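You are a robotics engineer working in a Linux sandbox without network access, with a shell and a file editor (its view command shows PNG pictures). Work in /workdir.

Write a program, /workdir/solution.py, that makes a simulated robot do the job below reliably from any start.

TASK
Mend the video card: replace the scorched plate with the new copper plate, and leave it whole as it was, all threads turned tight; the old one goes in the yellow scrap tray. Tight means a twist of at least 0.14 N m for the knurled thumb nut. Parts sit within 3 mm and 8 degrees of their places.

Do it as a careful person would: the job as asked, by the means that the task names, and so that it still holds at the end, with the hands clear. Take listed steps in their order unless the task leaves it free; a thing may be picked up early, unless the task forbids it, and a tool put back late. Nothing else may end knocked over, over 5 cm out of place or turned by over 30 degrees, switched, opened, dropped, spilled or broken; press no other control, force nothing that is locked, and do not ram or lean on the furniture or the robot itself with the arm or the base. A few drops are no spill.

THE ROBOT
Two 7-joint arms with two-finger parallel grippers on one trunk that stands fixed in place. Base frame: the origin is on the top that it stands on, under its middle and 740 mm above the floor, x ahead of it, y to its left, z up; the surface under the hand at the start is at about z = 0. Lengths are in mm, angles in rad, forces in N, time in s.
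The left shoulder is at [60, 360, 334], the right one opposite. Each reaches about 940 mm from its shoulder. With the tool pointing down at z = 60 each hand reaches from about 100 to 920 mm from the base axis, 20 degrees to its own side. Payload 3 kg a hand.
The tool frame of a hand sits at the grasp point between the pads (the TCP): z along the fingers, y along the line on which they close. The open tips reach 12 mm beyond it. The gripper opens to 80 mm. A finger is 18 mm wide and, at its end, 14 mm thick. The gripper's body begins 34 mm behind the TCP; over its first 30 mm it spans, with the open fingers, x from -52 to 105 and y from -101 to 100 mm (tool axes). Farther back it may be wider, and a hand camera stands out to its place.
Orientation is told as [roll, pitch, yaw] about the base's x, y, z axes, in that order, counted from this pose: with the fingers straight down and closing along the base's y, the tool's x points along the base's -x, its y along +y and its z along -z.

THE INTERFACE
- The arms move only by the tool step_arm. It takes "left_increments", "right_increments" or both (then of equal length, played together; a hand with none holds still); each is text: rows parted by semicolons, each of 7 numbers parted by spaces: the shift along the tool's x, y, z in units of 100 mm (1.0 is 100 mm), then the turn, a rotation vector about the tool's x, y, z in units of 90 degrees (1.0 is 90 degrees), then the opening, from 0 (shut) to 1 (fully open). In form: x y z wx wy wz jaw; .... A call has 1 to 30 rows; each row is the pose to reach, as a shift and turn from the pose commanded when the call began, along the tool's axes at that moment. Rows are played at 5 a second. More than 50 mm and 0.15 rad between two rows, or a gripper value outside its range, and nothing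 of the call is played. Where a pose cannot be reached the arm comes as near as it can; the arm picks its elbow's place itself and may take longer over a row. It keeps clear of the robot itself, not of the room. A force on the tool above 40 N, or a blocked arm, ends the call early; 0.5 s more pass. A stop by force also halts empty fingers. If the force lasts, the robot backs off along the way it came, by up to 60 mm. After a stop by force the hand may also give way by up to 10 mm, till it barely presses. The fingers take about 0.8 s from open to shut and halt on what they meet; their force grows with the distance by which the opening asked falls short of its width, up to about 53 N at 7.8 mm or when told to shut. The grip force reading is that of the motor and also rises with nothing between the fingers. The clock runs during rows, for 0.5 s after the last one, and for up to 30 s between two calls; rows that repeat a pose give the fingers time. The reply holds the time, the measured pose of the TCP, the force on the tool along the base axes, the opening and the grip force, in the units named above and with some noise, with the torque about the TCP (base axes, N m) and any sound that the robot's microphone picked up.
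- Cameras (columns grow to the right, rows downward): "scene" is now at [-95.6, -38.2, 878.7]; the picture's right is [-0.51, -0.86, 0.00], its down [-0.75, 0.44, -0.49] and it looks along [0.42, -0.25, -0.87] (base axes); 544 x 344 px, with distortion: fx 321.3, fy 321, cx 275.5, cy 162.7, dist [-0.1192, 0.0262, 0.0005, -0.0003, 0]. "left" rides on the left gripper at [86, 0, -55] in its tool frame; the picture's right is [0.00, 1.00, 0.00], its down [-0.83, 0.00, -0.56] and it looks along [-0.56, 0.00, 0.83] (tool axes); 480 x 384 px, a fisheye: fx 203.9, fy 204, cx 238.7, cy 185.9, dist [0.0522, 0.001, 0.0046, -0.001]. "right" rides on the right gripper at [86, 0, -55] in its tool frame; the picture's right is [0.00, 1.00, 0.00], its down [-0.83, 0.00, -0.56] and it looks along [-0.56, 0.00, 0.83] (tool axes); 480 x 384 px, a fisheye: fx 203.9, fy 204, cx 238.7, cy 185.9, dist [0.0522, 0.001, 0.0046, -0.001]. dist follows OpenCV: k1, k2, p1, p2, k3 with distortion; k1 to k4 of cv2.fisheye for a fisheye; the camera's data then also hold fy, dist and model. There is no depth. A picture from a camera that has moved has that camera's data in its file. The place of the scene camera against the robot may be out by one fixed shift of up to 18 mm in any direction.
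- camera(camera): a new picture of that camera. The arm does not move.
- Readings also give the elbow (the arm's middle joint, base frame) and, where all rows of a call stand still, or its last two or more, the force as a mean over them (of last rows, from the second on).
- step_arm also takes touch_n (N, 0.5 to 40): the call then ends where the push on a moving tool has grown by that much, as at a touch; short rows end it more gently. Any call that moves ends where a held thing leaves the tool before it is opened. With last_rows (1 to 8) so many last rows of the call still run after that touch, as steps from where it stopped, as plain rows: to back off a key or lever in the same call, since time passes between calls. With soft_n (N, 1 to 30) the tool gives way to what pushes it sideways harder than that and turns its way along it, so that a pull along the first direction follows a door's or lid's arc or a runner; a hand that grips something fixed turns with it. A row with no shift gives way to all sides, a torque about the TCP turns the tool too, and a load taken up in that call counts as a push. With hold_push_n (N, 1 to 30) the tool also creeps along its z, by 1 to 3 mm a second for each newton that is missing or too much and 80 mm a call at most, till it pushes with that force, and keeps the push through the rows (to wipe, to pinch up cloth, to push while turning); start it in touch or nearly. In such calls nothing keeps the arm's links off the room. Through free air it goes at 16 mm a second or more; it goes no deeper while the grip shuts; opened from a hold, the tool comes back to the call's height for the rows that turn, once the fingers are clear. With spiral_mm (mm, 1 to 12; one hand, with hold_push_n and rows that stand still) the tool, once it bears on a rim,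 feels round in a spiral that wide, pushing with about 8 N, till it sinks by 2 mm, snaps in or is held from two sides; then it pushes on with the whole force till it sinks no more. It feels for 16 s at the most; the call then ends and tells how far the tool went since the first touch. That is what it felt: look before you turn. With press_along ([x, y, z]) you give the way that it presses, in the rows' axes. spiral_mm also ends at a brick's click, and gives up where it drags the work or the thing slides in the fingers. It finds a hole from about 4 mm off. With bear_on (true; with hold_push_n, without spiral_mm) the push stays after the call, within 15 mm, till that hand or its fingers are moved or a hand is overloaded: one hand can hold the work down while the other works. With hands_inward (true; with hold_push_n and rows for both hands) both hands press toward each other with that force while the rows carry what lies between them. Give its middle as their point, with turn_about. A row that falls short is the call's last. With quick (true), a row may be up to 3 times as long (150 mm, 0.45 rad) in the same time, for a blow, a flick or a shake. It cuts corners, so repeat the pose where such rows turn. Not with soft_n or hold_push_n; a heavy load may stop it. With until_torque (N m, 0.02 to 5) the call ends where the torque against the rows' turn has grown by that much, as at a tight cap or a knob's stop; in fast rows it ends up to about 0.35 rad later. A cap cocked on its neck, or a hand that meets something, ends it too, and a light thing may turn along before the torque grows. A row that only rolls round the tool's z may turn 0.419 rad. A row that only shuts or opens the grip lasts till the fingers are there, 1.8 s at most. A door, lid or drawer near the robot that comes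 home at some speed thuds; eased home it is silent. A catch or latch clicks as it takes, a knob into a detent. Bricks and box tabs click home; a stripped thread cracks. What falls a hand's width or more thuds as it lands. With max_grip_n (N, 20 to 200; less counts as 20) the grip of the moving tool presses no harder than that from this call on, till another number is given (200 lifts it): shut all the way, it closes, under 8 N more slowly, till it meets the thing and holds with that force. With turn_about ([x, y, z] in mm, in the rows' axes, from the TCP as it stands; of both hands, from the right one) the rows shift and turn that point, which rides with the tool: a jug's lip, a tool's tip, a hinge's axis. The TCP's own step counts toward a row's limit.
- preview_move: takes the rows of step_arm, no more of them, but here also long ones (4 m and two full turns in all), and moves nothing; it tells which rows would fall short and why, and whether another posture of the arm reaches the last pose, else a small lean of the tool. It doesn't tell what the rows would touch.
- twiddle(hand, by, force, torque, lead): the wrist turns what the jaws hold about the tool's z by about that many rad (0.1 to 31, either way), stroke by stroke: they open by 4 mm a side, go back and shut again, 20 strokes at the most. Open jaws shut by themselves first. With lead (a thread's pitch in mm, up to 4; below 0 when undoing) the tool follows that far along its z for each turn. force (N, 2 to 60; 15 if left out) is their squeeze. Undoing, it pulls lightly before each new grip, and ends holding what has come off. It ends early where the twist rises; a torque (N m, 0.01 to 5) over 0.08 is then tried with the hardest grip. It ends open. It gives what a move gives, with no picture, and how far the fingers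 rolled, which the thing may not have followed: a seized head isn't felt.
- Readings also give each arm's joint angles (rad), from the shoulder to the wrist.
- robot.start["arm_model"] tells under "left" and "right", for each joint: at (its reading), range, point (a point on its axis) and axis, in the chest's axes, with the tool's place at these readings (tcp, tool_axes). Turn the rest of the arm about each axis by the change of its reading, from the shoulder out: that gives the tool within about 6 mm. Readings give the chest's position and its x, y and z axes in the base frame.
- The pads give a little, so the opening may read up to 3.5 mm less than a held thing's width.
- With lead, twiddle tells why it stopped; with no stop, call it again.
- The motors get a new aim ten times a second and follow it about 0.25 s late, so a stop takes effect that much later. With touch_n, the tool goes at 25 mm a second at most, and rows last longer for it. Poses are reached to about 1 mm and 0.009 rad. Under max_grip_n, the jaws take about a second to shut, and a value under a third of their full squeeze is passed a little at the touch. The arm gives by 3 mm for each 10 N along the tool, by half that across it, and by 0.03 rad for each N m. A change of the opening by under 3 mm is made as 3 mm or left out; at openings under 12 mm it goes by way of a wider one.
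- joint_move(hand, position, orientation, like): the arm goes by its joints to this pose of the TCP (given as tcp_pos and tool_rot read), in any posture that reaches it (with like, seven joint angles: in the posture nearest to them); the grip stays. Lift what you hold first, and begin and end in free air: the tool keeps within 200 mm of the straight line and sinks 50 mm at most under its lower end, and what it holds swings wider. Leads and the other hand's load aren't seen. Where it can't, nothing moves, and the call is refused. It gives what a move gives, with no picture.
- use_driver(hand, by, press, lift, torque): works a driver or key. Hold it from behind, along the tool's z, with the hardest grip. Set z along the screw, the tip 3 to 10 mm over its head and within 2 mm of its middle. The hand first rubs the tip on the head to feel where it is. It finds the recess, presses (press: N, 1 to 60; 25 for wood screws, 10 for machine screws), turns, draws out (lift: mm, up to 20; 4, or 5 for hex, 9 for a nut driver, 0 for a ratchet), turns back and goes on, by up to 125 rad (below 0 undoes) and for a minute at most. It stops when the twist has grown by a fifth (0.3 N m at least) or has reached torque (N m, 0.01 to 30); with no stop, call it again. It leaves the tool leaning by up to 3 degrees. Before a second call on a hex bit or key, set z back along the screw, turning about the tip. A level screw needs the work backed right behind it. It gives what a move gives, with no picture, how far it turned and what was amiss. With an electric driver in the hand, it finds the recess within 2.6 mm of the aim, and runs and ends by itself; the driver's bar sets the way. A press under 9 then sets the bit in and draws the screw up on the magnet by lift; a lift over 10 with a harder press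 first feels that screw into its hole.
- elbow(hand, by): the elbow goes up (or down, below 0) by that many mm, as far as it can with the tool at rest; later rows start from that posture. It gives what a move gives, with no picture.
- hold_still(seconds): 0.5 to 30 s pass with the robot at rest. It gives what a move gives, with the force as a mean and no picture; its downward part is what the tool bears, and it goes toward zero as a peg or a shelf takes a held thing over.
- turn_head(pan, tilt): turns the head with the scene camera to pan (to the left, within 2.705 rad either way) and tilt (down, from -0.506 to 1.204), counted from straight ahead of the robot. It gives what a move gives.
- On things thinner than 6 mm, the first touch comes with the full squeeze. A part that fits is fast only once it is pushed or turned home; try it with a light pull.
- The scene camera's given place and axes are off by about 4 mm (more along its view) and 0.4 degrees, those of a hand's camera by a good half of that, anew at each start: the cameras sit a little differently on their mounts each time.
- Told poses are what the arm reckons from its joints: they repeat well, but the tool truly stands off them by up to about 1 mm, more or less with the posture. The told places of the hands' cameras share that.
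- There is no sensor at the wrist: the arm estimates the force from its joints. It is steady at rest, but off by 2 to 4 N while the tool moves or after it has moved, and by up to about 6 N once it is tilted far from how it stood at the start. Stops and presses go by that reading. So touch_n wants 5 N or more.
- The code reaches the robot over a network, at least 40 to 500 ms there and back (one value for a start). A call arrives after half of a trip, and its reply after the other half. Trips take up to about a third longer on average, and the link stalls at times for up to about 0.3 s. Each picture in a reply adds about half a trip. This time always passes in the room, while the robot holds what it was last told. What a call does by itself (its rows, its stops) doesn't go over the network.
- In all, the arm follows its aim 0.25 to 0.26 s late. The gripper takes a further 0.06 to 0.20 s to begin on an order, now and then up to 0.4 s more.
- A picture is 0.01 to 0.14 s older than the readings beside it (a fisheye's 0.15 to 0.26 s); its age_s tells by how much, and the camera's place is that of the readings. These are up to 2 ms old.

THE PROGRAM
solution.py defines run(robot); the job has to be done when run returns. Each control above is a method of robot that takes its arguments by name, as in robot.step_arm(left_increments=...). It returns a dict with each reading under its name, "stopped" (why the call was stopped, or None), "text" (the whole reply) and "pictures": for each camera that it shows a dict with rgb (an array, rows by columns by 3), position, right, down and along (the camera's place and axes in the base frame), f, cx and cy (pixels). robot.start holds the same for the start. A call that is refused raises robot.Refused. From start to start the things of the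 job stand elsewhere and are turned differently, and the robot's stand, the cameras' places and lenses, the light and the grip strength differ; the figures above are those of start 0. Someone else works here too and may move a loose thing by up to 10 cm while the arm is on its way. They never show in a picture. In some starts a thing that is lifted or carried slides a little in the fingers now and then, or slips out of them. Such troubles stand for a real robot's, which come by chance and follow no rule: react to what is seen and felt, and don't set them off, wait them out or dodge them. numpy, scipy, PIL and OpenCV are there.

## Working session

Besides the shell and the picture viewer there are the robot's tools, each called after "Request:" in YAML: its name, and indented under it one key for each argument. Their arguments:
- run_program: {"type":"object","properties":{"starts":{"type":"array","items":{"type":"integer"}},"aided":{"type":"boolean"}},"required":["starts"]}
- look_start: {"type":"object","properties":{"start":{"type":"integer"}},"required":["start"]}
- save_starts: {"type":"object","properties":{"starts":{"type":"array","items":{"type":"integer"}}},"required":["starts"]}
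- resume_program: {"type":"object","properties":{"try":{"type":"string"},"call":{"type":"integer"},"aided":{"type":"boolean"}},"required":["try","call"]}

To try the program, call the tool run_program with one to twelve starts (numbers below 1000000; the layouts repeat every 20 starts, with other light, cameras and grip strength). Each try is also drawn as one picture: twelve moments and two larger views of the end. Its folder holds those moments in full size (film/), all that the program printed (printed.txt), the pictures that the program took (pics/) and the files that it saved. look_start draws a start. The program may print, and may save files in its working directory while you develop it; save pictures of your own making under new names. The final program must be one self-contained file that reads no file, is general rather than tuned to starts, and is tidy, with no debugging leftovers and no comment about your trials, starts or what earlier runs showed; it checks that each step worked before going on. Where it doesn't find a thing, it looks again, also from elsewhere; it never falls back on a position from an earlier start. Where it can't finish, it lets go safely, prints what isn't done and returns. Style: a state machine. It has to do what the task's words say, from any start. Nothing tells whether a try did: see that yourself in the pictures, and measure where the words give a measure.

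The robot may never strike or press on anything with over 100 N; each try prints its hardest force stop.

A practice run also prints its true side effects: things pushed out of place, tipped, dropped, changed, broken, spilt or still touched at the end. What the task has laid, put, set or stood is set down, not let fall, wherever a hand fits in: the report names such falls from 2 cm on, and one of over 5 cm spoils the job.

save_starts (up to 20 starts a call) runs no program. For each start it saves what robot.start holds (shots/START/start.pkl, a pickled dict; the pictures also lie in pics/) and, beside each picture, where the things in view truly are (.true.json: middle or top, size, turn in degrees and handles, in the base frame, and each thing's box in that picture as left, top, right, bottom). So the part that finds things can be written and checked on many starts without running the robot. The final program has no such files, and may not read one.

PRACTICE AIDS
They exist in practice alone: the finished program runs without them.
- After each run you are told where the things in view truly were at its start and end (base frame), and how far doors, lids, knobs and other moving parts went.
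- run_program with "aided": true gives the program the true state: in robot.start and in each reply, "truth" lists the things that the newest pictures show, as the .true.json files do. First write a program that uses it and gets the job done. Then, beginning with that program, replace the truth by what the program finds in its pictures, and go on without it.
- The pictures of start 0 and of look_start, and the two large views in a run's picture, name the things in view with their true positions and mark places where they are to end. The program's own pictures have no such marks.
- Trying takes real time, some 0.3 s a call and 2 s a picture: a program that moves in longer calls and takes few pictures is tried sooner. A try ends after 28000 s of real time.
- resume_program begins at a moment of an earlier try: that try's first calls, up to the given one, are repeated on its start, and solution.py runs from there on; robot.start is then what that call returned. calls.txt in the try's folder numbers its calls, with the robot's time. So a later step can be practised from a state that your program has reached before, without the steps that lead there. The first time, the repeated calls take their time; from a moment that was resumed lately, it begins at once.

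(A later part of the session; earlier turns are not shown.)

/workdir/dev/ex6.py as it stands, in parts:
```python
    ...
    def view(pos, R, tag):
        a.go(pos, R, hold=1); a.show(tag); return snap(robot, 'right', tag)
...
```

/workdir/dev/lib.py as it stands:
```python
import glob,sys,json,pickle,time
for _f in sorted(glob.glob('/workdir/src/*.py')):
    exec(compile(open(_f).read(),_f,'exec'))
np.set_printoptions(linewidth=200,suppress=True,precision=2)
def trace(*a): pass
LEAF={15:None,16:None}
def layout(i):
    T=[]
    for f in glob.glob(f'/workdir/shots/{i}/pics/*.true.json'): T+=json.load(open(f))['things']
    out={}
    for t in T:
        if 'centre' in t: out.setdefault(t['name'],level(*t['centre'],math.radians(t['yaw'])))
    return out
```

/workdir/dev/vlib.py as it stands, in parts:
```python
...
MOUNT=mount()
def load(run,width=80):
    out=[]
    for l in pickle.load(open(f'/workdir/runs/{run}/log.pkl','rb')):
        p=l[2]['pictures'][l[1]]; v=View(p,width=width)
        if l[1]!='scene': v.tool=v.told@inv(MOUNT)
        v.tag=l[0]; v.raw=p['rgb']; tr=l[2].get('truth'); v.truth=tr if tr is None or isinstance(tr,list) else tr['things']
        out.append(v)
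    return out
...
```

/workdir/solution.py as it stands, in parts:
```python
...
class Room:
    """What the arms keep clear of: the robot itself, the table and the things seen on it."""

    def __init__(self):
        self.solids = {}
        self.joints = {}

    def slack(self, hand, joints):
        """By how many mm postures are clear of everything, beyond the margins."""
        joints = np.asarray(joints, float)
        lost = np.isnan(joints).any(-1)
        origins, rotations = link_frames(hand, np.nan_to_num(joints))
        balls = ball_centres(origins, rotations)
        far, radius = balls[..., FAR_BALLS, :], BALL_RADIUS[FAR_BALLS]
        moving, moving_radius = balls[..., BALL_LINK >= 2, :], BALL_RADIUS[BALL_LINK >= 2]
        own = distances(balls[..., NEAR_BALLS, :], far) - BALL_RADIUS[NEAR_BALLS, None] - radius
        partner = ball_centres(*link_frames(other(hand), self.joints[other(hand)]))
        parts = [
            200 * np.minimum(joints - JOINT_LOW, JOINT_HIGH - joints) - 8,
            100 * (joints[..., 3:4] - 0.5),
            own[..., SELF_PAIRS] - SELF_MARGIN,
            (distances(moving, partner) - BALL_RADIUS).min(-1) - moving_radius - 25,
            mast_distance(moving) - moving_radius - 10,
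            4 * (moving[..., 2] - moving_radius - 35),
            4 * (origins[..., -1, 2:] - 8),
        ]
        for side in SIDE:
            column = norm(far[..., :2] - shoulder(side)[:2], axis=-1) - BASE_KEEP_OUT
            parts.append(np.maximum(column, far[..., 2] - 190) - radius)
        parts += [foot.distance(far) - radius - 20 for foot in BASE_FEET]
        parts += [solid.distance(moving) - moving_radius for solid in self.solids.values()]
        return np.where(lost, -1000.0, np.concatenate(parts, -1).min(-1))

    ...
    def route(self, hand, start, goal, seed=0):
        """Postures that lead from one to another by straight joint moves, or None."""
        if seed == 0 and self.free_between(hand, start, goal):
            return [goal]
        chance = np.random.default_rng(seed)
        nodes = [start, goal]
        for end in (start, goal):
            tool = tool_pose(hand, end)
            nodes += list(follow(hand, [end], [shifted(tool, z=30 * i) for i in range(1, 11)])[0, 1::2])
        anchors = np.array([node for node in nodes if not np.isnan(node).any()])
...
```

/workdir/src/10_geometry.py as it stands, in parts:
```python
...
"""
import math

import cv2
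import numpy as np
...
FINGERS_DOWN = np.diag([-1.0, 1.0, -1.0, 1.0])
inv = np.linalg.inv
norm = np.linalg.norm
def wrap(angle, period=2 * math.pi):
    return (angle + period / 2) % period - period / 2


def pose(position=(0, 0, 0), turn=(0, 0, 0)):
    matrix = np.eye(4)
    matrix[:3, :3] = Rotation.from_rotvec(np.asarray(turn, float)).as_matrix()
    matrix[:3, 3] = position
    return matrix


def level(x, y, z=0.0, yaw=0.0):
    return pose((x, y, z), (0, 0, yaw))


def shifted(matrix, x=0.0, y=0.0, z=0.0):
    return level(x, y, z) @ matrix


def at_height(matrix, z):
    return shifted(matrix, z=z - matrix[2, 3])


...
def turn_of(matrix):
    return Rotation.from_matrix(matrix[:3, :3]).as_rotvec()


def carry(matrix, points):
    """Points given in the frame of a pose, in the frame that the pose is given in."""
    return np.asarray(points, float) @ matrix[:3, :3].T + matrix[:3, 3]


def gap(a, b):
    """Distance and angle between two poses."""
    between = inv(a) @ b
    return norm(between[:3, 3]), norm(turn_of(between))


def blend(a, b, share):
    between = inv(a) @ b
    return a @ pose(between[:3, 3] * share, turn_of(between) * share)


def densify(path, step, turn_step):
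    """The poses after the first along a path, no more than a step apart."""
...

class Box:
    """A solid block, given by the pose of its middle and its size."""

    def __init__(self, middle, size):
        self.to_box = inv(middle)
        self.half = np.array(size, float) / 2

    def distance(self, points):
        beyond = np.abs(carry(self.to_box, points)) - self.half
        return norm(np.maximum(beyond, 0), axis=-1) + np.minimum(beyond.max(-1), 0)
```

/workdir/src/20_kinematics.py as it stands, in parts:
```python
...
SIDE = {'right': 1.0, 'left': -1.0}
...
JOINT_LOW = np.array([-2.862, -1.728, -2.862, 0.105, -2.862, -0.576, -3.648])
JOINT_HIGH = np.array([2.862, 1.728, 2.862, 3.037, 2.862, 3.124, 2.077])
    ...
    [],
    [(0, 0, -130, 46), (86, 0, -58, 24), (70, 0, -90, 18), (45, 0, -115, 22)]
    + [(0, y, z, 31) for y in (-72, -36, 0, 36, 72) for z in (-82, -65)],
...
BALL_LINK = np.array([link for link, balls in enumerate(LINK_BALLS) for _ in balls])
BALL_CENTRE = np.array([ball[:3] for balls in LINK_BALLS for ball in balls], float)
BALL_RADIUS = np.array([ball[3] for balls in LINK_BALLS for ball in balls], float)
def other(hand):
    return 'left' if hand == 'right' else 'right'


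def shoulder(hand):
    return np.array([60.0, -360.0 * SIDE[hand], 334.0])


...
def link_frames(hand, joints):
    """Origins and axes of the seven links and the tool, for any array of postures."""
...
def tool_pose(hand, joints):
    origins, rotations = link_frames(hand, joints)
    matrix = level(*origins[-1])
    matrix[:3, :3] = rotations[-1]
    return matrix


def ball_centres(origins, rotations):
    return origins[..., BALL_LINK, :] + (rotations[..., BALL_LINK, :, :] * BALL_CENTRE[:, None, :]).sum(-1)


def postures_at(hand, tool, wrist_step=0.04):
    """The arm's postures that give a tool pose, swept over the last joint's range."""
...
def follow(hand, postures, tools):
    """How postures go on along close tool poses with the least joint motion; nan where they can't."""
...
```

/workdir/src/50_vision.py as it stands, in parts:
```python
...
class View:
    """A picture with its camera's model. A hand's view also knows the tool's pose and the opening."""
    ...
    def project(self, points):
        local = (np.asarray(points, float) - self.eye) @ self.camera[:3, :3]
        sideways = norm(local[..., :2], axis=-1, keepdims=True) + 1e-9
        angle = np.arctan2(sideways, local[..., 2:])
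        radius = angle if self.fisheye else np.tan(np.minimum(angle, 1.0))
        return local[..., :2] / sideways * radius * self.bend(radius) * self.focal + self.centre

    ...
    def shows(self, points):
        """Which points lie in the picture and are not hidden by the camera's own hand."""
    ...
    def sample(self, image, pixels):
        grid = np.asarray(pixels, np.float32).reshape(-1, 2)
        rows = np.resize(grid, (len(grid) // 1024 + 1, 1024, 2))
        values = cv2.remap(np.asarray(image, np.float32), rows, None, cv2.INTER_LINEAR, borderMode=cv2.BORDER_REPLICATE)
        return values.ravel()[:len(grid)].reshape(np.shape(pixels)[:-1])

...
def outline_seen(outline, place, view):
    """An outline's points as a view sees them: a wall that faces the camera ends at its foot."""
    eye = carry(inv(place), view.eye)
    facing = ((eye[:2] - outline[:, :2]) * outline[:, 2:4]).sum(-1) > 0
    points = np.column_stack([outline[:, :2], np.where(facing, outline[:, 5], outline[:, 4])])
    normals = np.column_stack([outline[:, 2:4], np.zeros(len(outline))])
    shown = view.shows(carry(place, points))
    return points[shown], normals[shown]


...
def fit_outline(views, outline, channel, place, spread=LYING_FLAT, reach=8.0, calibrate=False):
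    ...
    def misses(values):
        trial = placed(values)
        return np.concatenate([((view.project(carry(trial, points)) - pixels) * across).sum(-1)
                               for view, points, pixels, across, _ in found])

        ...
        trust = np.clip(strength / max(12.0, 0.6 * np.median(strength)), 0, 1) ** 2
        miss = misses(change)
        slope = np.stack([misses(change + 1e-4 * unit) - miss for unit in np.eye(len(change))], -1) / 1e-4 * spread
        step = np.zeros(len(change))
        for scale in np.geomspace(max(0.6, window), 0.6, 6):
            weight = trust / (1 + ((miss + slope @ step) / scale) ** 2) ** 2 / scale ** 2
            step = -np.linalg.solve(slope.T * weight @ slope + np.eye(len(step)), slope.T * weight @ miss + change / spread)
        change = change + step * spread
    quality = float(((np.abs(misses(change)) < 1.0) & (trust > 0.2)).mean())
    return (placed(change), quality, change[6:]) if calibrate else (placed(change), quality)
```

View /workdir/tmp/m.png

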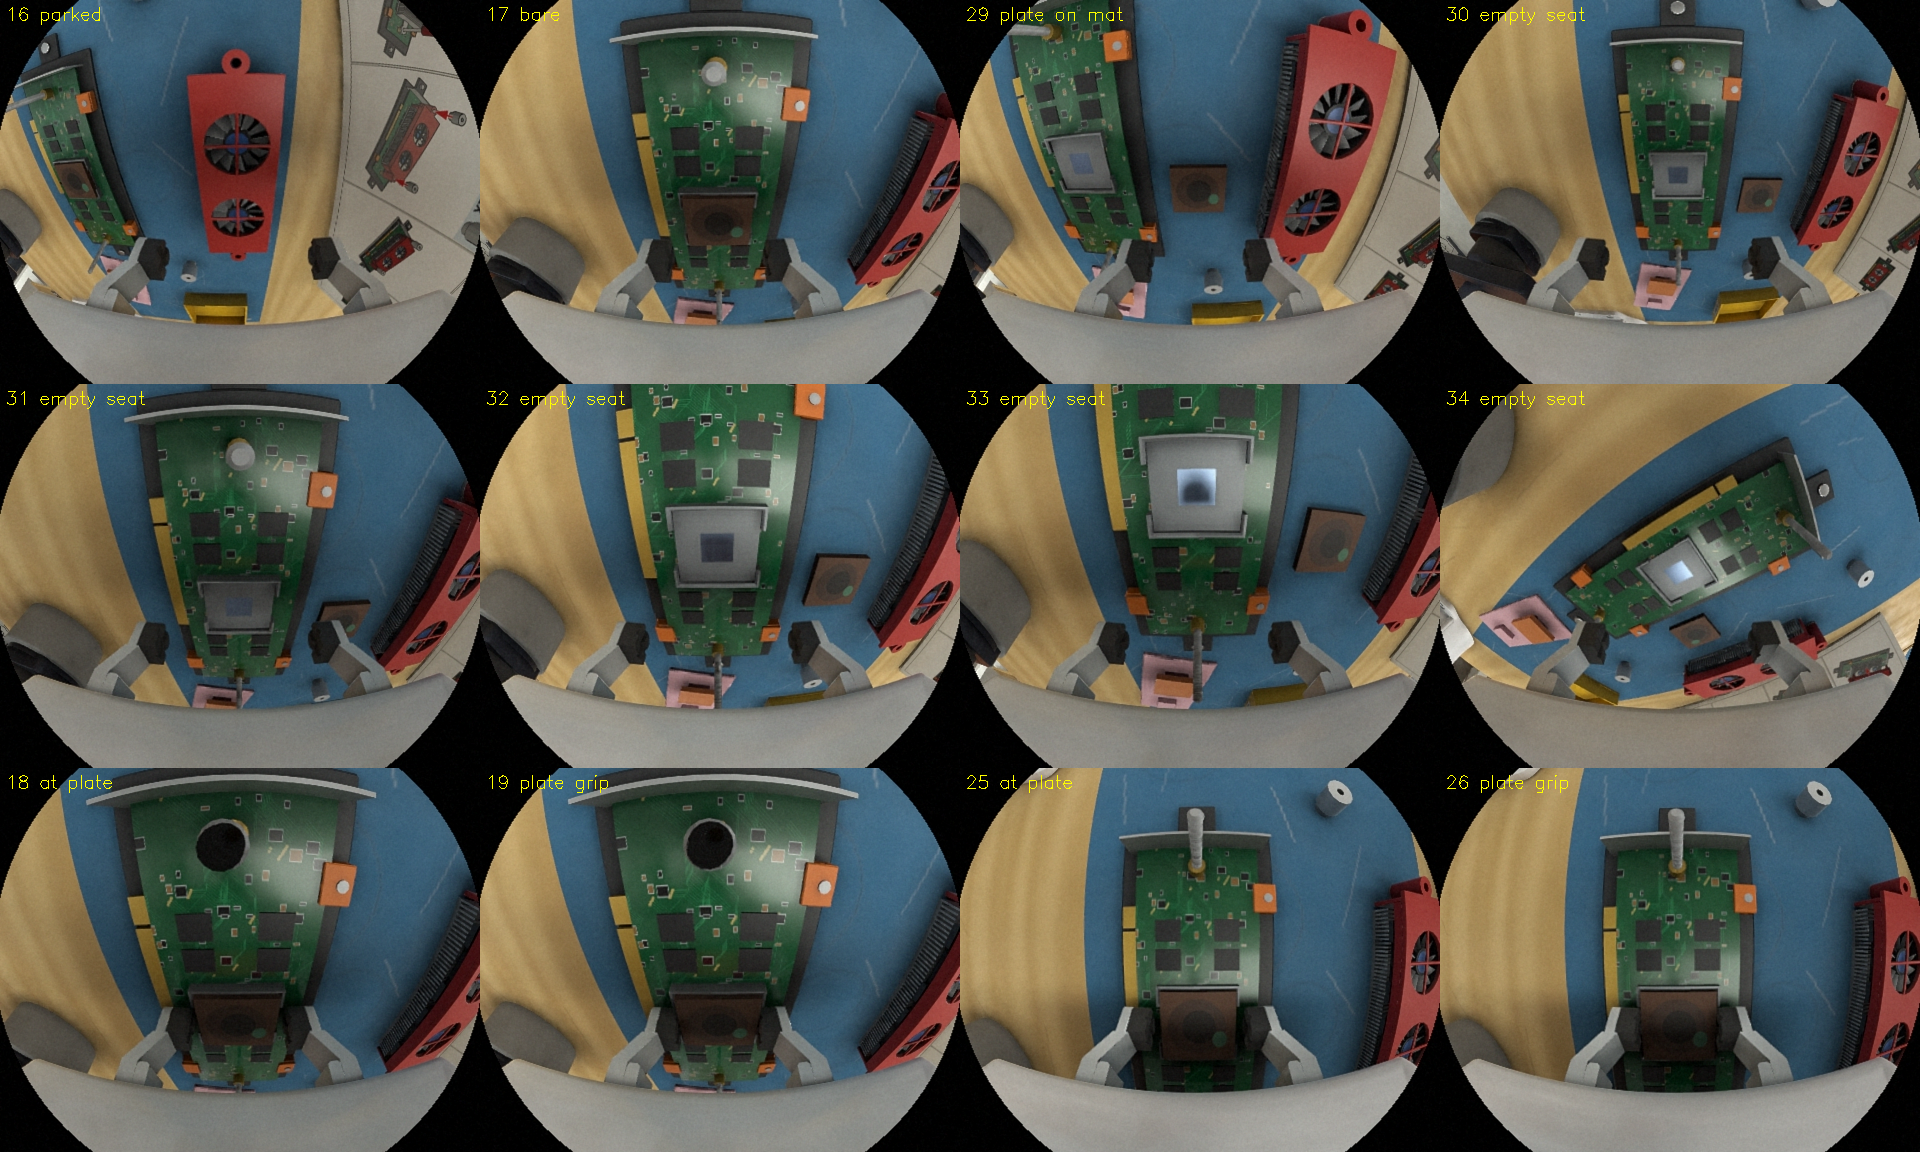

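```bash
cd /workdir && cp -r src tmp/src_old && python3 - <<'E'
import re
p='src/10_geometry.py'; s=open(p).read()
s=s.replace("import math\n\nimport cv2","import enum\nimport itertools\nimport math\n\nimport cv2")
s=s[:s.index("class Box:")]+'''def grid(xs, ys, z=0.0):
    return np.stack(np.broadcast_arrays(*np.meshgrid(xs, ys), z), -1)


class Box:
    """A solid block, given by the pose of the middle of its top and its size."""

    def __init__(self, top, size):
        self.half = np.array(size, float) / 2
        self.to_box = inv(top @ level(0, 0, -self.half[2]))
        self.top = top[2, 3] + np.abs(top[2, :2]) @ self.half[:2]

    def distance(self, points):
        beyond = np.abs(carry(self.to_box, points)) - self.half
        return norm(np.maximum(beyond, 0), axis=-1) + np.minimum(beyond.max(-1), 0)

    def ground_distance(self, points):
        return norm(np.maximum(np.abs(carry(self.to_box, points)[..., :2]) - self.half[:2], 0), axis=-1)


'''
open(p,'w').write(s)
p='src/20_kinematics.py'; s=open(p).read()
s=s.replace("(86, 0, -58, 24), (70, 0, -90, 18)","(87, 0, -63, 22), (70, 0, -90, 18)")
open(p,'w').write(s)
E
cat > src/30_planner.py <<'E'
# ----------------------------------------------------------------------------- keeping clear

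SELF_MARGIN = 12.0
BASE_KEEP_OUT = 94.0
MAST_BAR = Box(level(-16, 0, 104), (178, 54, 18))
BASE_FEET = [Box(level(10, y, 80), (210, 190, 80)) for y in (-360, 360)]
NEAR_BALLS, FAR_BALLS, MOVING_BALLS, HAND_BALLS = BALL_LINK <= 2, BALL_LINK >= 4, BALL_LINK >= 2, BALL_LINK == 7
SELF_PAIRS = (BALL_LINK[NEAR_BALLS, None] < 2) | (BALL_LINK[FAR_BALLS] > 4)
UNSEEN_HEIGHT = 285.0
WORK_RADIUS = 470.0
TRAVEL_HEIGHT = 115.0
AMPLE_SLACK = 16.0


def distances(a, b):
    square = (a * a).sum(-1)[..., :, None] + (b * b).sum(-1)[..., None, :] - 2 * a @ np.swapaxes(b, -1, -2)
    return np.sqrt(np.maximum(square, 0))


def mast_distance(points):
    x, y, z = np.moveaxis(points, -1, 0)
    radius = np.hypot(x, y)
    foot = np.hypot(np.maximum(radius - 50, 0), np.maximum(z - 48, 0))
    neck = np.hypot(np.maximum(radius - 40, 0), np.maximum(z - 120, 0))
    pole = np.hypot(x + 0.22 * np.maximum(z - 100, 0), y) - 28
    return np.minimum(np.minimum(foot, neck), np.minimum(pole, MAST_BAR.distance(points)))


class Room:
    """What the arms keep clear of: the robot itself, the table and the things seen on it.

    Away from the place of work, and everywhere until that has been seen, they stay high.
    """

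    def __init__(self):
        self.work = None
        self.tall = []
        self.low = {}
        self.joints = {}

    def fixed_slack(self, balls, radius):
        """By how many mm balls are clear of all that doesn't move, beyond the margins."""
        underside = balls[..., 2] - radius
        seen = -1000.0 if self.work is None else WORK_RADIUS - norm(balls[..., :2] - self.work, axis=-1) - radius
        parts = [np.maximum(underside - UNSEEN_HEIGHT, seen), 4 * (underside - 12), mast_distance(balls) - radius - 10]
        for side in SIDE:
            column = norm(balls[..., :2] - shoulder(side)[:2], axis=-1) - BASE_KEEP_OUT
            parts.append(np.maximum(column, balls[..., 2] - 190) - radius)
        parts += [foot.distance(balls) - radius - 20 for foot in BASE_FEET]
        parts += [solid.distance(balls) - radius - 8 for solid in self.tall]
        parts += [5 * (solid.distance(balls) - radius) for solid in self.low.values()]
        return np.minimum.reduce(parts).min(-1)

    def hand_slack(self, tools):
        return self.fixed_slack(np.array([carry(tool, BALL_CENTRE[HAND_BALLS]) for tool in tools]), BALL_RADIUS[HAND_BALLS])

    def slack(self, hand, joints, travelling=False):
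        """By how many mm postures are clear of everything, beyond the margins."""
        joints = np.asarray(joints, float)
        origins, rotations = link_frames(hand, np.nan_to_num(joints))
        balls = ball_centres(origins, rotations)
        moving, radius = balls[..., MOVING_BALLS, :], BALL_RADIUS[MOVING_BALLS]
        own = distances(balls[..., NEAR_BALLS, :], balls[..., FAR_BALLS, :])
        own = own - BALL_RADIUS[NEAR_BALLS, None] - BALL_RADIUS[FAR_BALLS]
        partner = ball_centres(*link_frames(other(hand), self.joints[other(hand)]))
        parts = [
            (200 * np.minimum(joints - JOINT_LOW, JOINT_HIGH - joints) - 8).min(-1),
            100 * (joints[..., 3] - 0.5),
            own[..., SELF_PAIRS].min(-1) - SELF_MARGIN,
            ((distances(moving, partner) - BALL_RADIUS).min(-1) - radius - 25).min(-1),
            self.fixed_slack(moving, radius),
        ]
        if travelling:
            tcp = origins[..., -1:, :]
            parts += [self.fixed_slack(tcp, 20.0), 3 * (tcp[..., 0, 2] - TRAVEL_HEIGHT + 12)]
            parts += [solid.distance(tcp[..., 0, :]) - 55 for solid in self.tall]
        return np.where(np.isnan(joints).any(-1), -1000.0, np.minimum.reduce(parts))

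    def slack_along(self, hand, postures, tools):
        return self.slack(hand, follow(hand, postures, tools)).min(-1)

    def starts_for(self, hand, tools, most=24):
        """Postures at the first of close tool poses that can follow the rest, with their least slack."""
        postures = postures_at(hand, tools[0])
        slack = self.slack(hand, postures, travelling=True)
        postures, slack = postures[slack > 0], slack[slack > 0]
        keep = np.unique(np.linspace(0, len(postures) - 1, min(most, len(postures))).astype(int))
        postures, slack = postures[keep], slack[keep]
        if len(postures) and len(tools) > 1:
            slack = np.minimum(slack, self.slack_along(hand, postures, tools[1:]))
        return postures[slack > 0], slack[slack > 0]

    def plans(self, hand, options, from_here=False, wanted=8, effort=90):
        """The best of the (cost, path, detail) options, which come cheapest first, as (posture, path, detail)."""
        joints, found = self.joints[hand], []
        for cost, path, detail in options:
            ample = [item for item in found if item[0] > AMPLE_SLACK - cost - 4]
            if effort == 0 or len(ample) >= wanted or (ample and effort < 60):
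                break
            tools = path[:1] + densify(path, 30, 0.3)
            clear = self.hand_slack(tools[1:] if from_here else tools).min()
            if clear <= 0:
                continue
            effort -= 1
            if from_here:
                postures, slack = joints[None], self.slack_along(hand, [joints], tools[1:])
            else:
                postures, slack = self.starts_for(hand, tools)
            if len(slack) and slack.max() > 0:
                score = np.minimum(slack, AMPLE_SLACK) + 0.02 * np.minimum(slack, 60) - cost
                score -= 1.2 * np.abs(postures - joints) @ (1, 1, 1, 1, 0.7, 0.7, 0.2)
                found.append((score.max(), postures[score.argmax()], path, detail))
        return [item[1:] for item in sorted(found, key=lambda item: -item[0])]

    def free_between(self, hand, a, b):
        span = np.abs(b - a).max()
        share = np.linspace(0, 1, 3 + int(span / 0.04))
        slack = self.slack(hand, a + share[:, None] * (b - a), travelling=True)
        near_ends = np.minimum(min(slack[0] - 2, 0) + 40 * span * share,
                               min(slack[-1] - 2, 0) + 40 * span * (1 - share))
        return (slack >= np.minimum(near_ends, 15)).all()

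    def route(self, hand, start, goal, seed=0):
        """Postures that lead from one to another by straight joint moves, or None."""
        if seed == 0 and self.free_between(hand, start, goal):
            return [goal]
        chance = np.random.default_rng(seed)
        nodes = [start, goal]
        for end in (start, goal):
            tool = tool_pose(hand, end)
            nodes += list(follow(hand, [end], [shifted(tool, z=30 * i) for i in range(1, 11)])[0, 1::2])
        anchors = np.array([node for node in nodes if not np.isnan(node).any()])
        for spread in (0.15, 0.4, 0.8):
            a, b = anchors[chance.integers(len(anchors), size=(2, 200))]
            samples = a + chance.random(a.shape) * (b - a) + chance.normal(0, spread, a.shape)
            nodes += list(samples[self.slack(hand, samples, travelling=True) > 20][:60])
        nodes = np.array(nodes)
        nodes = nodes[(self.slack(hand, nodes, travelling=True) > 0) | (np.arange(len(nodes)) < 2)]
        cost = np.abs(nodes[:, None] - nodes).max(-1) + 0.3 * norm(nodes[:, None] - nodes, axis=-1) + 0.5
        cost[0, 1] = 0
        free = set()
        for _ in range(1000):
            before = dijkstra(cost, indices=0, return_predecessors=True)[1]
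            if before[1] < 0:
                return None
            chain = [1]
            while chain[0] != 0:
                chain.insert(0, before[chain[0]])
            for i, j in zip(chain, chain[1:]):
                if (i, j) not in free and not self.free_between(hand, nodes[i], nodes[j]):
                    cost[i, j] = cost[j, i] = 0
                    break
                free.add((i, j))
            else:
                return list(nodes[chain[1:]])
        return None

    def height_under(self, points, margin):
        """The top of the highest low thing near each point."""
        tops = [np.where(solid.ground_distance(points) < margin, solid.top, 0.0) for solid in self.low.values()]
        return np.maximum.reduce(tops + [np.zeros(points.shape[:-1])])

    def skim(self, path, underside):
        """A path's poses, each set as low as lets points of the tool's frame pass over the things on the table."""
        tools = path[:1] + densify(path, 20, 0.2)
        points = np.array([carry(tool, underside) for tool in tools])
        lifts = (np.maximum(self.height_under(points, 30) + 14, 38) - points[..., 2]).max(-1)
        heights = np.array([tool[2, 3] for tool in tools]) + lifts
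        steps = np.arange(len(tools))
        heights = (heights - 15 * np.abs(steps[:, None] - steps)).max(-1)
        return [at_height(tool, z) for tool, z in zip(tools, heights)]


E
cat > src/40_arm.py <<'E'
# ----------------------------------------------------------------------------- moving an arm

REST = np.array([-1.2, -0.15, 0.0, 1.9, 0.0, 1.8, -0.8])
ROLL_STEP = 0.4
FULL_GRIP = 200


class Trouble(Exception):
    """A step did not work out; the job looks again and tries anew."""


def row_text(start, tool, jaw):
    step = inv(start) @ tool
    return ' '.join('%.5f' % value for value in (*step[:3, 3] / 100, *turn_of(step) / (math.pi / 2), jaw))


def rolled(tool, angle, rise=0.0):
    """Close poses that roll the tool about its z by an angle while it rises."""
    count = math.ceil(abs(angle) / ROLL_STEP)
    return [shifted(tool @ pose(turn=(0, 0, angle * i / count)), z=rise * i / count) for i in range(1, count + 1)]


class Arm:
    """One arm: its readings, the pose it was last told, its camera and its moves."""

    def __init__(self, robot, hand, room):
        self.robot, self.hand, self.room = robot, hand, room
        self.take(robot.start)
        self.aim = self.tool.copy()
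        self.jaw = min(1.0, self.width / 80)
        self.lens_shift = np.zeros(6)

    def take(self, reply):
        def reading(name):
            return np.array(reply[f'{self.hand}_{name}'], float)

        self.stopped = reply['stopped']
        self.tool = pose(reading('tcp_pos'), Rotation.from_euler('xyz', reading('tool_rot')).as_rotvec()) @ FINGERS_DOWN
        self.force = reading('mean force' if f'{self.hand}_mean force' in reply else 'force')
        self.twist = reading('moment')[2]
        self.width = float(reading('grip_width'))
        self.joints = self.room.joints[self.hand] = reading('joint angles')

    def look(self):
        picture = self.robot.camera(camera=self.hand)['pictures'][self.hand]
        return View(picture, self.lens_shift, self.tool, self.width)

    def play(self, rows, **options):
        """Plays (pose, opening) rows; tells whether the arm got to the last one."""
        for first in range(0, len(rows), 30):
            part = rows[first:first + 30]
            text = '; '.join(row_text(self.aim, tool, jaw) for tool, jaw in part)
            self.take(self.robot.step_arm(**{self.hand + '_increments': text}, **options))
            self.aim, self.jaw = part[-1]
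            distance, angle = gap(self.aim, self.tool)
            if self.stopped or distance > 6 or angle > 0.06:
                self.aim = self.tool.copy()
                return False
        return True

    def move(self, *path, speed=120.0, jaw=None, rest=0, **options):
        jaw = self.jaw if jaw is None else jaw
        tools = densify([self.aim, *path], speed / 5, 0.14)
        return self.play([(tool, jaw) for tool in tools + tools[-1:] * rest], **options)

    def set_jaw(self, width, **options):
        return self.play([(self.aim, width / 80)] * 3, **options)

    def settle(self, target, lever=20.0, close=0.35):
        """Comes down on a pose in free air, and corrects its aim till the tool stands there."""
        aim = target
        for _ in range(5):
            if not self.move(shifted(aim, z=4), aim, speed=40, rest=1):
                raise Trouble('the hand did not get to its place')
            miss = inv(self.tool) @ target
            if max(norm(carry(miss, (x, 0, 0))[:2] - (x, 0)) for x in (-lever, lever)) < close and abs(miss[2, 3]) < 0.7:
                break
            aim = aim @ blend(np.eye(4), miss, 0.6)

    def lower(self, depth, force=5.0, speed=15.0):
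        """Goes straight down till it touches; tells whether it did."""
        self.move(shifted(self.aim, z=-depth), speed=speed, touch_n=force)
        return bool(self.stopped)

    def feel_round(self, radius, force=5.0):
        """Bears down and feels round in a spiral for the opening that the held thing fits."""
        down = self.aim[2, :3] * -1
        self.play([(self.aim, self.jaw)] * 3, hold_push_n=force, spiral_mm=radius, press_along=down.tolist())
        self.aim = self.tool.copy()

    def rise(self, height=TRAVEL_HEIGHT):
        if self.aim[2, 3] < height - 1:
            self.move(at_height(self.aim, height))

    def can_follow(self, path):
        rows = densify([self.aim, *path], 400, 1.5)
        rows = [rows[i] for i in np.unique(np.linspace(0, len(rows) - 1, 30).round().astype(int))]
        text = '; '.join(row_text(self.aim, tool, self.jaw) for tool in rows)
        return 'would fall short' not in self.robot.preview_move(**{self.hand + '_increments': text})['text']

    def hop(self, joints):
        tool = tool_pose(self.hand, joints)
        angles = Rotation.from_matrix((tool @ FINGERS_DOWN)[:3, :3]).as_euler('xyz')
        try:
            self.take(self.robot.joint_move(hand=self.hand, position=tool[:3, 3].tolist(),
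                                            orientation=angles.tolist(), like=joints.tolist()))
        except self.robot.Refused:
            return False
        arrived = not self.stopped and gap(tool, self.tool)[0] < 6
        self.aim = tool if arrived else self.tool.copy()
        return arrived

    def travel(self, goal):
        """Goes to a posture through free air; tells whether it got there."""
        for seed in range(3):
            route = self.room.route(self.hand, self.joints, goal, seed)
            if route is None:
                continue
            hops = []
            for a, b in zip([self.joints] + route, route):
                count = max(1, math.ceil(np.abs((b - a) * [1, 1, 1, 1, 0.7, 0.7, 0.2]).max() / 1.0))
                hops += [a + (b - a) * i / count for i in range(1, count + 1)]
            if all(self.hop(joints) for joints in hops):
                return True
        return False

    def stand_by(self):
        return self.travel(REST * (1, 1, 1, 1, 1, 1, 1) if self.hand == 'right' else REST * (-1, 1, -1, 1, -1, 1, 1))

    def get_ready(self, options, **limits):
        """Travels to the start of the best (cost, path, detail) option that it can follow; gives the detail."""
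        self.rise()
        for posture, path, detail in self.room.plans(self.hand, options, **limits)[:5]:
            if self.travel(posture) and self.can_follow(path):
                return detail
        raise Trouble('the arm found no way')


E
grep -n "fall short" -r runs/*/printed.txt | head -5; grep -h -o "preview[^|]*" -r runs/00[78]*/calls.txt | head -3; cat runs/008_start11/printed.txt | head -30
```

```text
runs/007_start11/printed.txt:8:right hand would fall short: row 1, 2, 3, 4, 5, 6, 7, 8 (row 1: the arm would meet the robot's body; short by 8.0 mm and 0.0 rad; no clear posture reaches the last pose from here; it does with the tool turned by [0.0, 0.524, 0.0] rad about the base axes)
preview_move
preview_move
preview_move
 t 4.6 cmd [ 300. -380.  130.] [0.    0.    3.142] is [299.9, -380.0, 130.3] [-0.003, -0.003, 3.138] F [0.4, 0.5, 0.6] M [-0.02, -0.02, 0.0] w 80.0 0.1 q [1.333, 0.194, -1.56, 2.702, -2.709, -0.48, -0.613]
right [ 300 -380   27] [-1  0  0] 180 (23, "the arm would meet the robot's body") 0.29
right [ 300 -440   27] [-1  0  0] 180 (28, "the arm would meet the robot's body") 0.33
right [ 300 -380   70] [-1  0  0] 180 (21, "the arm would meet the robot's body") 0.24
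right [ 300 -440   70] [-1  0  0] 180 (26, "the arm would meet the robot's body") 0.21
right [ 300 -380  110] [-1  0  0] 180 (12, "the arm would meet the robot's body") 0.28
right [ 300 -440  110] [-1  0  0] 180 (17, "the arm would meet the robot's body") 0.44
 t 6.6 cmd [ 300. -380.  130.] [ 0.     0.    -2.618] is [299.9, -379.6, 130.1] [-0.002, -0.002, -2.613] F [2.0, -0.4, -0.1] M [0.03, 0.22, 0.06] w 80.0 0.2 q [1.333, 0.178, -1.546, 2.698, -2.742, -0.473, -1.101]
right [ 300 -380   27] [-1  0  0] -150 (20, "the arm would meet the robot's body") 0.28
right [ 300 -440   27] [-1  0  0] -150 (19, "the arm would meet the robot's body") 0.32
right [ 300 -380   70] [-1  0  0] -150 (22, "the arm would meet the robot's body") 0.25
right [ 300 -440   70] [-1  0  0] -150 (19, "the arm would meet the robot's body") 0.26
right [ 300 -380  110] [-1  0  0] -150 (12, "the arm would meet the robot's body") 0.28
right [ 300 -440  110] [-1  0  0] -150 (17, "the arm would meet the robot's body") 0.25
 t 8.6 cmd [ 300. -380.  130.] [ 0.     0.    -2.094] is [299.7, -379.8, 129.9] [0.0, -0.002, -2.091] F [-0.1, -1.4, -1.2] M [0.19, -0.06, 0.18] w 80.0 0.1 q [1.33, 0.162, -1.532, 2.697, -2.775, -0.466, -1.583]
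right [ 300 -380   27] [-1  0  0] -120 (12, "the arm would meet the robot's body") 0.33
right [ 300 -440   27] [-1  0  0] -120 (15, "the arm would meet the robot's body") 0.35
right [ 300 -380   70] [-1  0  0] -120 (12, "the arm would meet the robot's body") 0.35
right [ 300 -440   70] [-1  0  0] -120 (15, "the arm would meet the robot's body") 0.31
right [ 300 -380  110] [-1  0  0] -120 (13, "the arm would meet the robot's body") 0.3
right [ 300 -440  110] [-1  0  0] -120 (16, "the arm would meet the robot's body") 0.27
 t 10.6 cmd [ 300. -380.  130.] [ 0.     0.    -1.571] is [300.0, -379.8, 130.0] [0.0, 0.0, -1.571] F [0.2, -0.2, -0.4] M [0.01, -0.03, 0.16] w 80.0 0.1 q [1.335, 0.171, -1.543, 2.698, -2.759, -0.469, -2.124]
right [ 300 -380   27] [-1  0  0] -90 (11, "the arm would meet the robot's body") 0.54
right [ 300 -440   27] [-1  0  0] -90 (18, "the arm would meet the robot's body") 0.33
right [ 300 -380   70] [-1  0  0] -90 (11, "the arm would meet the robot's body") 0.37
right [ 300 -440   70] [-1  0  0] -90 (18, "the arm would meet the robot's body") 0.29
right [ 300 -380  110] [-1  0  0] -90 (12, "the arm would meet the robot's body") 0.3
right [ 300 -440  110] [-1  0  0] -90 (17, "the arm would meet the robot's body") 0.24
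```

```bash
cd /workdir && python3 - <<'E'
p='src/40_arm.py'; s=open(p).read()
s=s.replace("""        rows = [rows[i] for i in np.unique(np.linspace(0, len(rows) - 1, 30).round().astype(int))]
""","""        if len(rows) > 30:
            rows = rows[:3] + rows[3:-3:math.ceil((len(rows) - 6) / 24)] + rows[-3:]
""")
s=s.replace("REST * (1, 1, 1, 1, 1, 1, 1) if self.hand == 'right' else REST * (-1, 1, -1, 1, -1, 1, 1)","REST if self.hand == 'right' else REST * (-1, 1, -1, 1, -1, 1, 1)")
open(p,'w').write(s)
p='src/50_vision.py'; s=open(p).read()
s=s.replace('''    """An outline's points as a view sees them: a wall that faces the camera ends at its foot."""''','''    """An outline's points as a view sees them: a wall that faces the camera ends at its foot, if that shows."""''')
s=s.replace('''    shown = view.shows(carry(place, points))
    return points[shown], normals[shown]''','''    shown = view.shows(carry(place, np.nan_to_num(points))) & ~np.isnan(points[:, 2])
    return points[shown], normals[shown]''')
s=s.replace('''    quality = float(((np.abs(misses(change)) < 1.0) & (trust > 0.2)).mean())
''','''    ranges = np.concatenate([norm(carry(place, points) - view.eye, axis=-1) / view.focal[0] for view, points, *_ in found])
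    quality = float(((np.abs(misses(change)) < np.maximum(1.0, 0.35 / ranges)) & (trust > 0.2)).mean())
''')
open(p,'w').write(s)
E
cat > dev/c1.py <<'E'
exec(open('/workdir/dev/vlib.py').read())
# colour statistics of the things in the start pictures
import collections
S=collections.defaultdict(list)
for i in range(20):
    s=pickle.load(open(f'shots/{i}/start.pkl','rb')); L=layout(i); c=L['fan shroud']@level(0,0,-37)
    for cam,p in s['pictures'].items():
        v=View(p)
        if cam!='scene': v.tool=v.told@inv(MOUNT)
        pts={'shroud':carry(c,[(0,20,52),(0,-20,52),(-68,0,52),(-65,20,52),(-65,-20,52)]),'mat':carry(c,grid([-150,-120,-90],[70,80]).reshape(-1,3)),
             'tray':carry(c@level(288,121,4),grid([-15,15],[-15,15]).reshape(-1,3)),'wood':carry(c,grid([-350,-300],[-130,-160]).reshape(-1,3)),
             'copper':carry(L['copper plate'],grid([-5,5],[-5,5],3).reshape(-1,3))}
        for n,P in pts.items():
            if v.shows(P).all():
                px=v.project(P); S[n].append([i,cam=='scene']+[np.median(v.sample(im,px)) for im in (wrap(v.hue,360),v.saturation*100,v.value)])
for n in S:
    print(n); print('  ',' | '.join('%d%s %d %d %d'%(a[0],'s' if a[1] else 'h',*a[2:]) for a in S[n]))
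E
python3 dev/c1.py
```

```text
shroud
   0s 5 55 129 | 1s 2 46 161 | 2s 6 50 136 | 3s 4 44 142 | 4s 1 66 111 | 4h 0 57 106 | 5s 2 58 159 | 6s 3 73 112 | 7s 3 65 179 | 8s 4 68 163 | 9s 4 66 97 | 9h 3 56 109 | 10s 3 46 151 | 10h 2 71 142 | 11s 9 44 96 | 11h 3 71 123 | 12s 3 65 134 | 13s 19 40 133 | 13h 4 72 134 | 14s 6 53 150 | 14h 0 47 134 | 15s 3 64 145 | 16s 2 59 95 | 17s 4 54 131 | 17h 4 73 142 | 18s 3 47 123 | 19s 3 56 150
mat
   0s -157 44 90 | 0h -159 47 120 | 1s -153 49 127 | 2s -158 42 96 | 2h -158 48 123 | 3s -156 51 129 | 3h -157 52 133 | 4s -154 54 100 | 4h -154 56 103 | 4h -153 57 97 | 5s -155 50 142 | 6s -157 46 84 | 6h -158 47 88 | 7s -158 47 136 | 8s -158 41 117 | 9s -156 48 89 | 9h -159 40 98 | 9h -157 49 88 | 10s -156 49 125 | 10h -155 50 123 | 11s -156 46 81 | 11h -155 48 105 | 12s -156 45 112 | 13s -157 45 88 | 13h -55 24 97 | 14s -157 46 118 | 14h -68 30 122 | 15s -156 49 111 | 16s -157 53 81 | 17s -158 43 111 | 17h -160 41 113 | 18s -156 45 84 | 18h -157 44 80 | 19s -156 50 122
tray
   0s 41 79 162 | 0h 43 74 202 | 1s 40 71 172 | 1h 44 70 163 | 2s 40 78 155 | 2h 43 68 194 | 3s 48 49 157 | 3h 45 67 187 | 4s 43 72 143 | 5s 44 73 171 | 6s 39 78 148 | 7s 42 73 186 | 8s 39 81 180 | 9s 41 76 140 | 10s 43 76 195 | 10h 42 70 193 | 11s 41 78 140 | 11h 41 77 177 | 12s 39 80 148 | 13s 44 75 190 | 13h 43 77 212 | 14s 49 6 178 | 14h 43 71 191 | 15s 40 78 146 | 16s 43 78 109 | 17s 41 80 191 | 17h 40 81 224 | 18s 41 79 180 | 18h 40 74 188 | 19s 42 69 169 | 19h 44 77 187
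wood
   0s 37 47 139 | 4s 41 39 159 | 4h 42 36 148 | 5s 53 6 171 | 6s 36 49 155 | 6h 38 47 160 | 7s 37 12 189 | 8s 29 20 192 | 9s 38 43 160 | 9h 40 44 163 | 10s 39 42 184 | 11s 38 44 139 | 12s 29 16 164 | 13s 40 43 184 | 15s 36 47 152 | 16s 73 23 142 | 17s 36 46 211 | 18s 37 44 171 | 19s 40 27 167
copper
   0s 41 8 176 | 1s -2 3 205 | 2s 34 9 173 | 2h 25 64 174 | 3s 169 5 166 | 3h 27 56 209 | 4s 23 61 148 | 5s 27 53 245 | 6s 22 67 151 | 7s 24 62 212 | 8s 23 64 230 | 9s 23 64 146 | 10s 67 1 196 | 10h 25 57 219 | 11s 75 2 179 | 12s 22 63 182 | 13s 113 1 237 | 14s 57 5 210 | 14h 24 63 184 | 15s 23 59 218 | 15h 24 61 186 | 16s 23 61 129 | 17s 38 9 224 | 18s 29 5 186 | 19s 26 53 240
```

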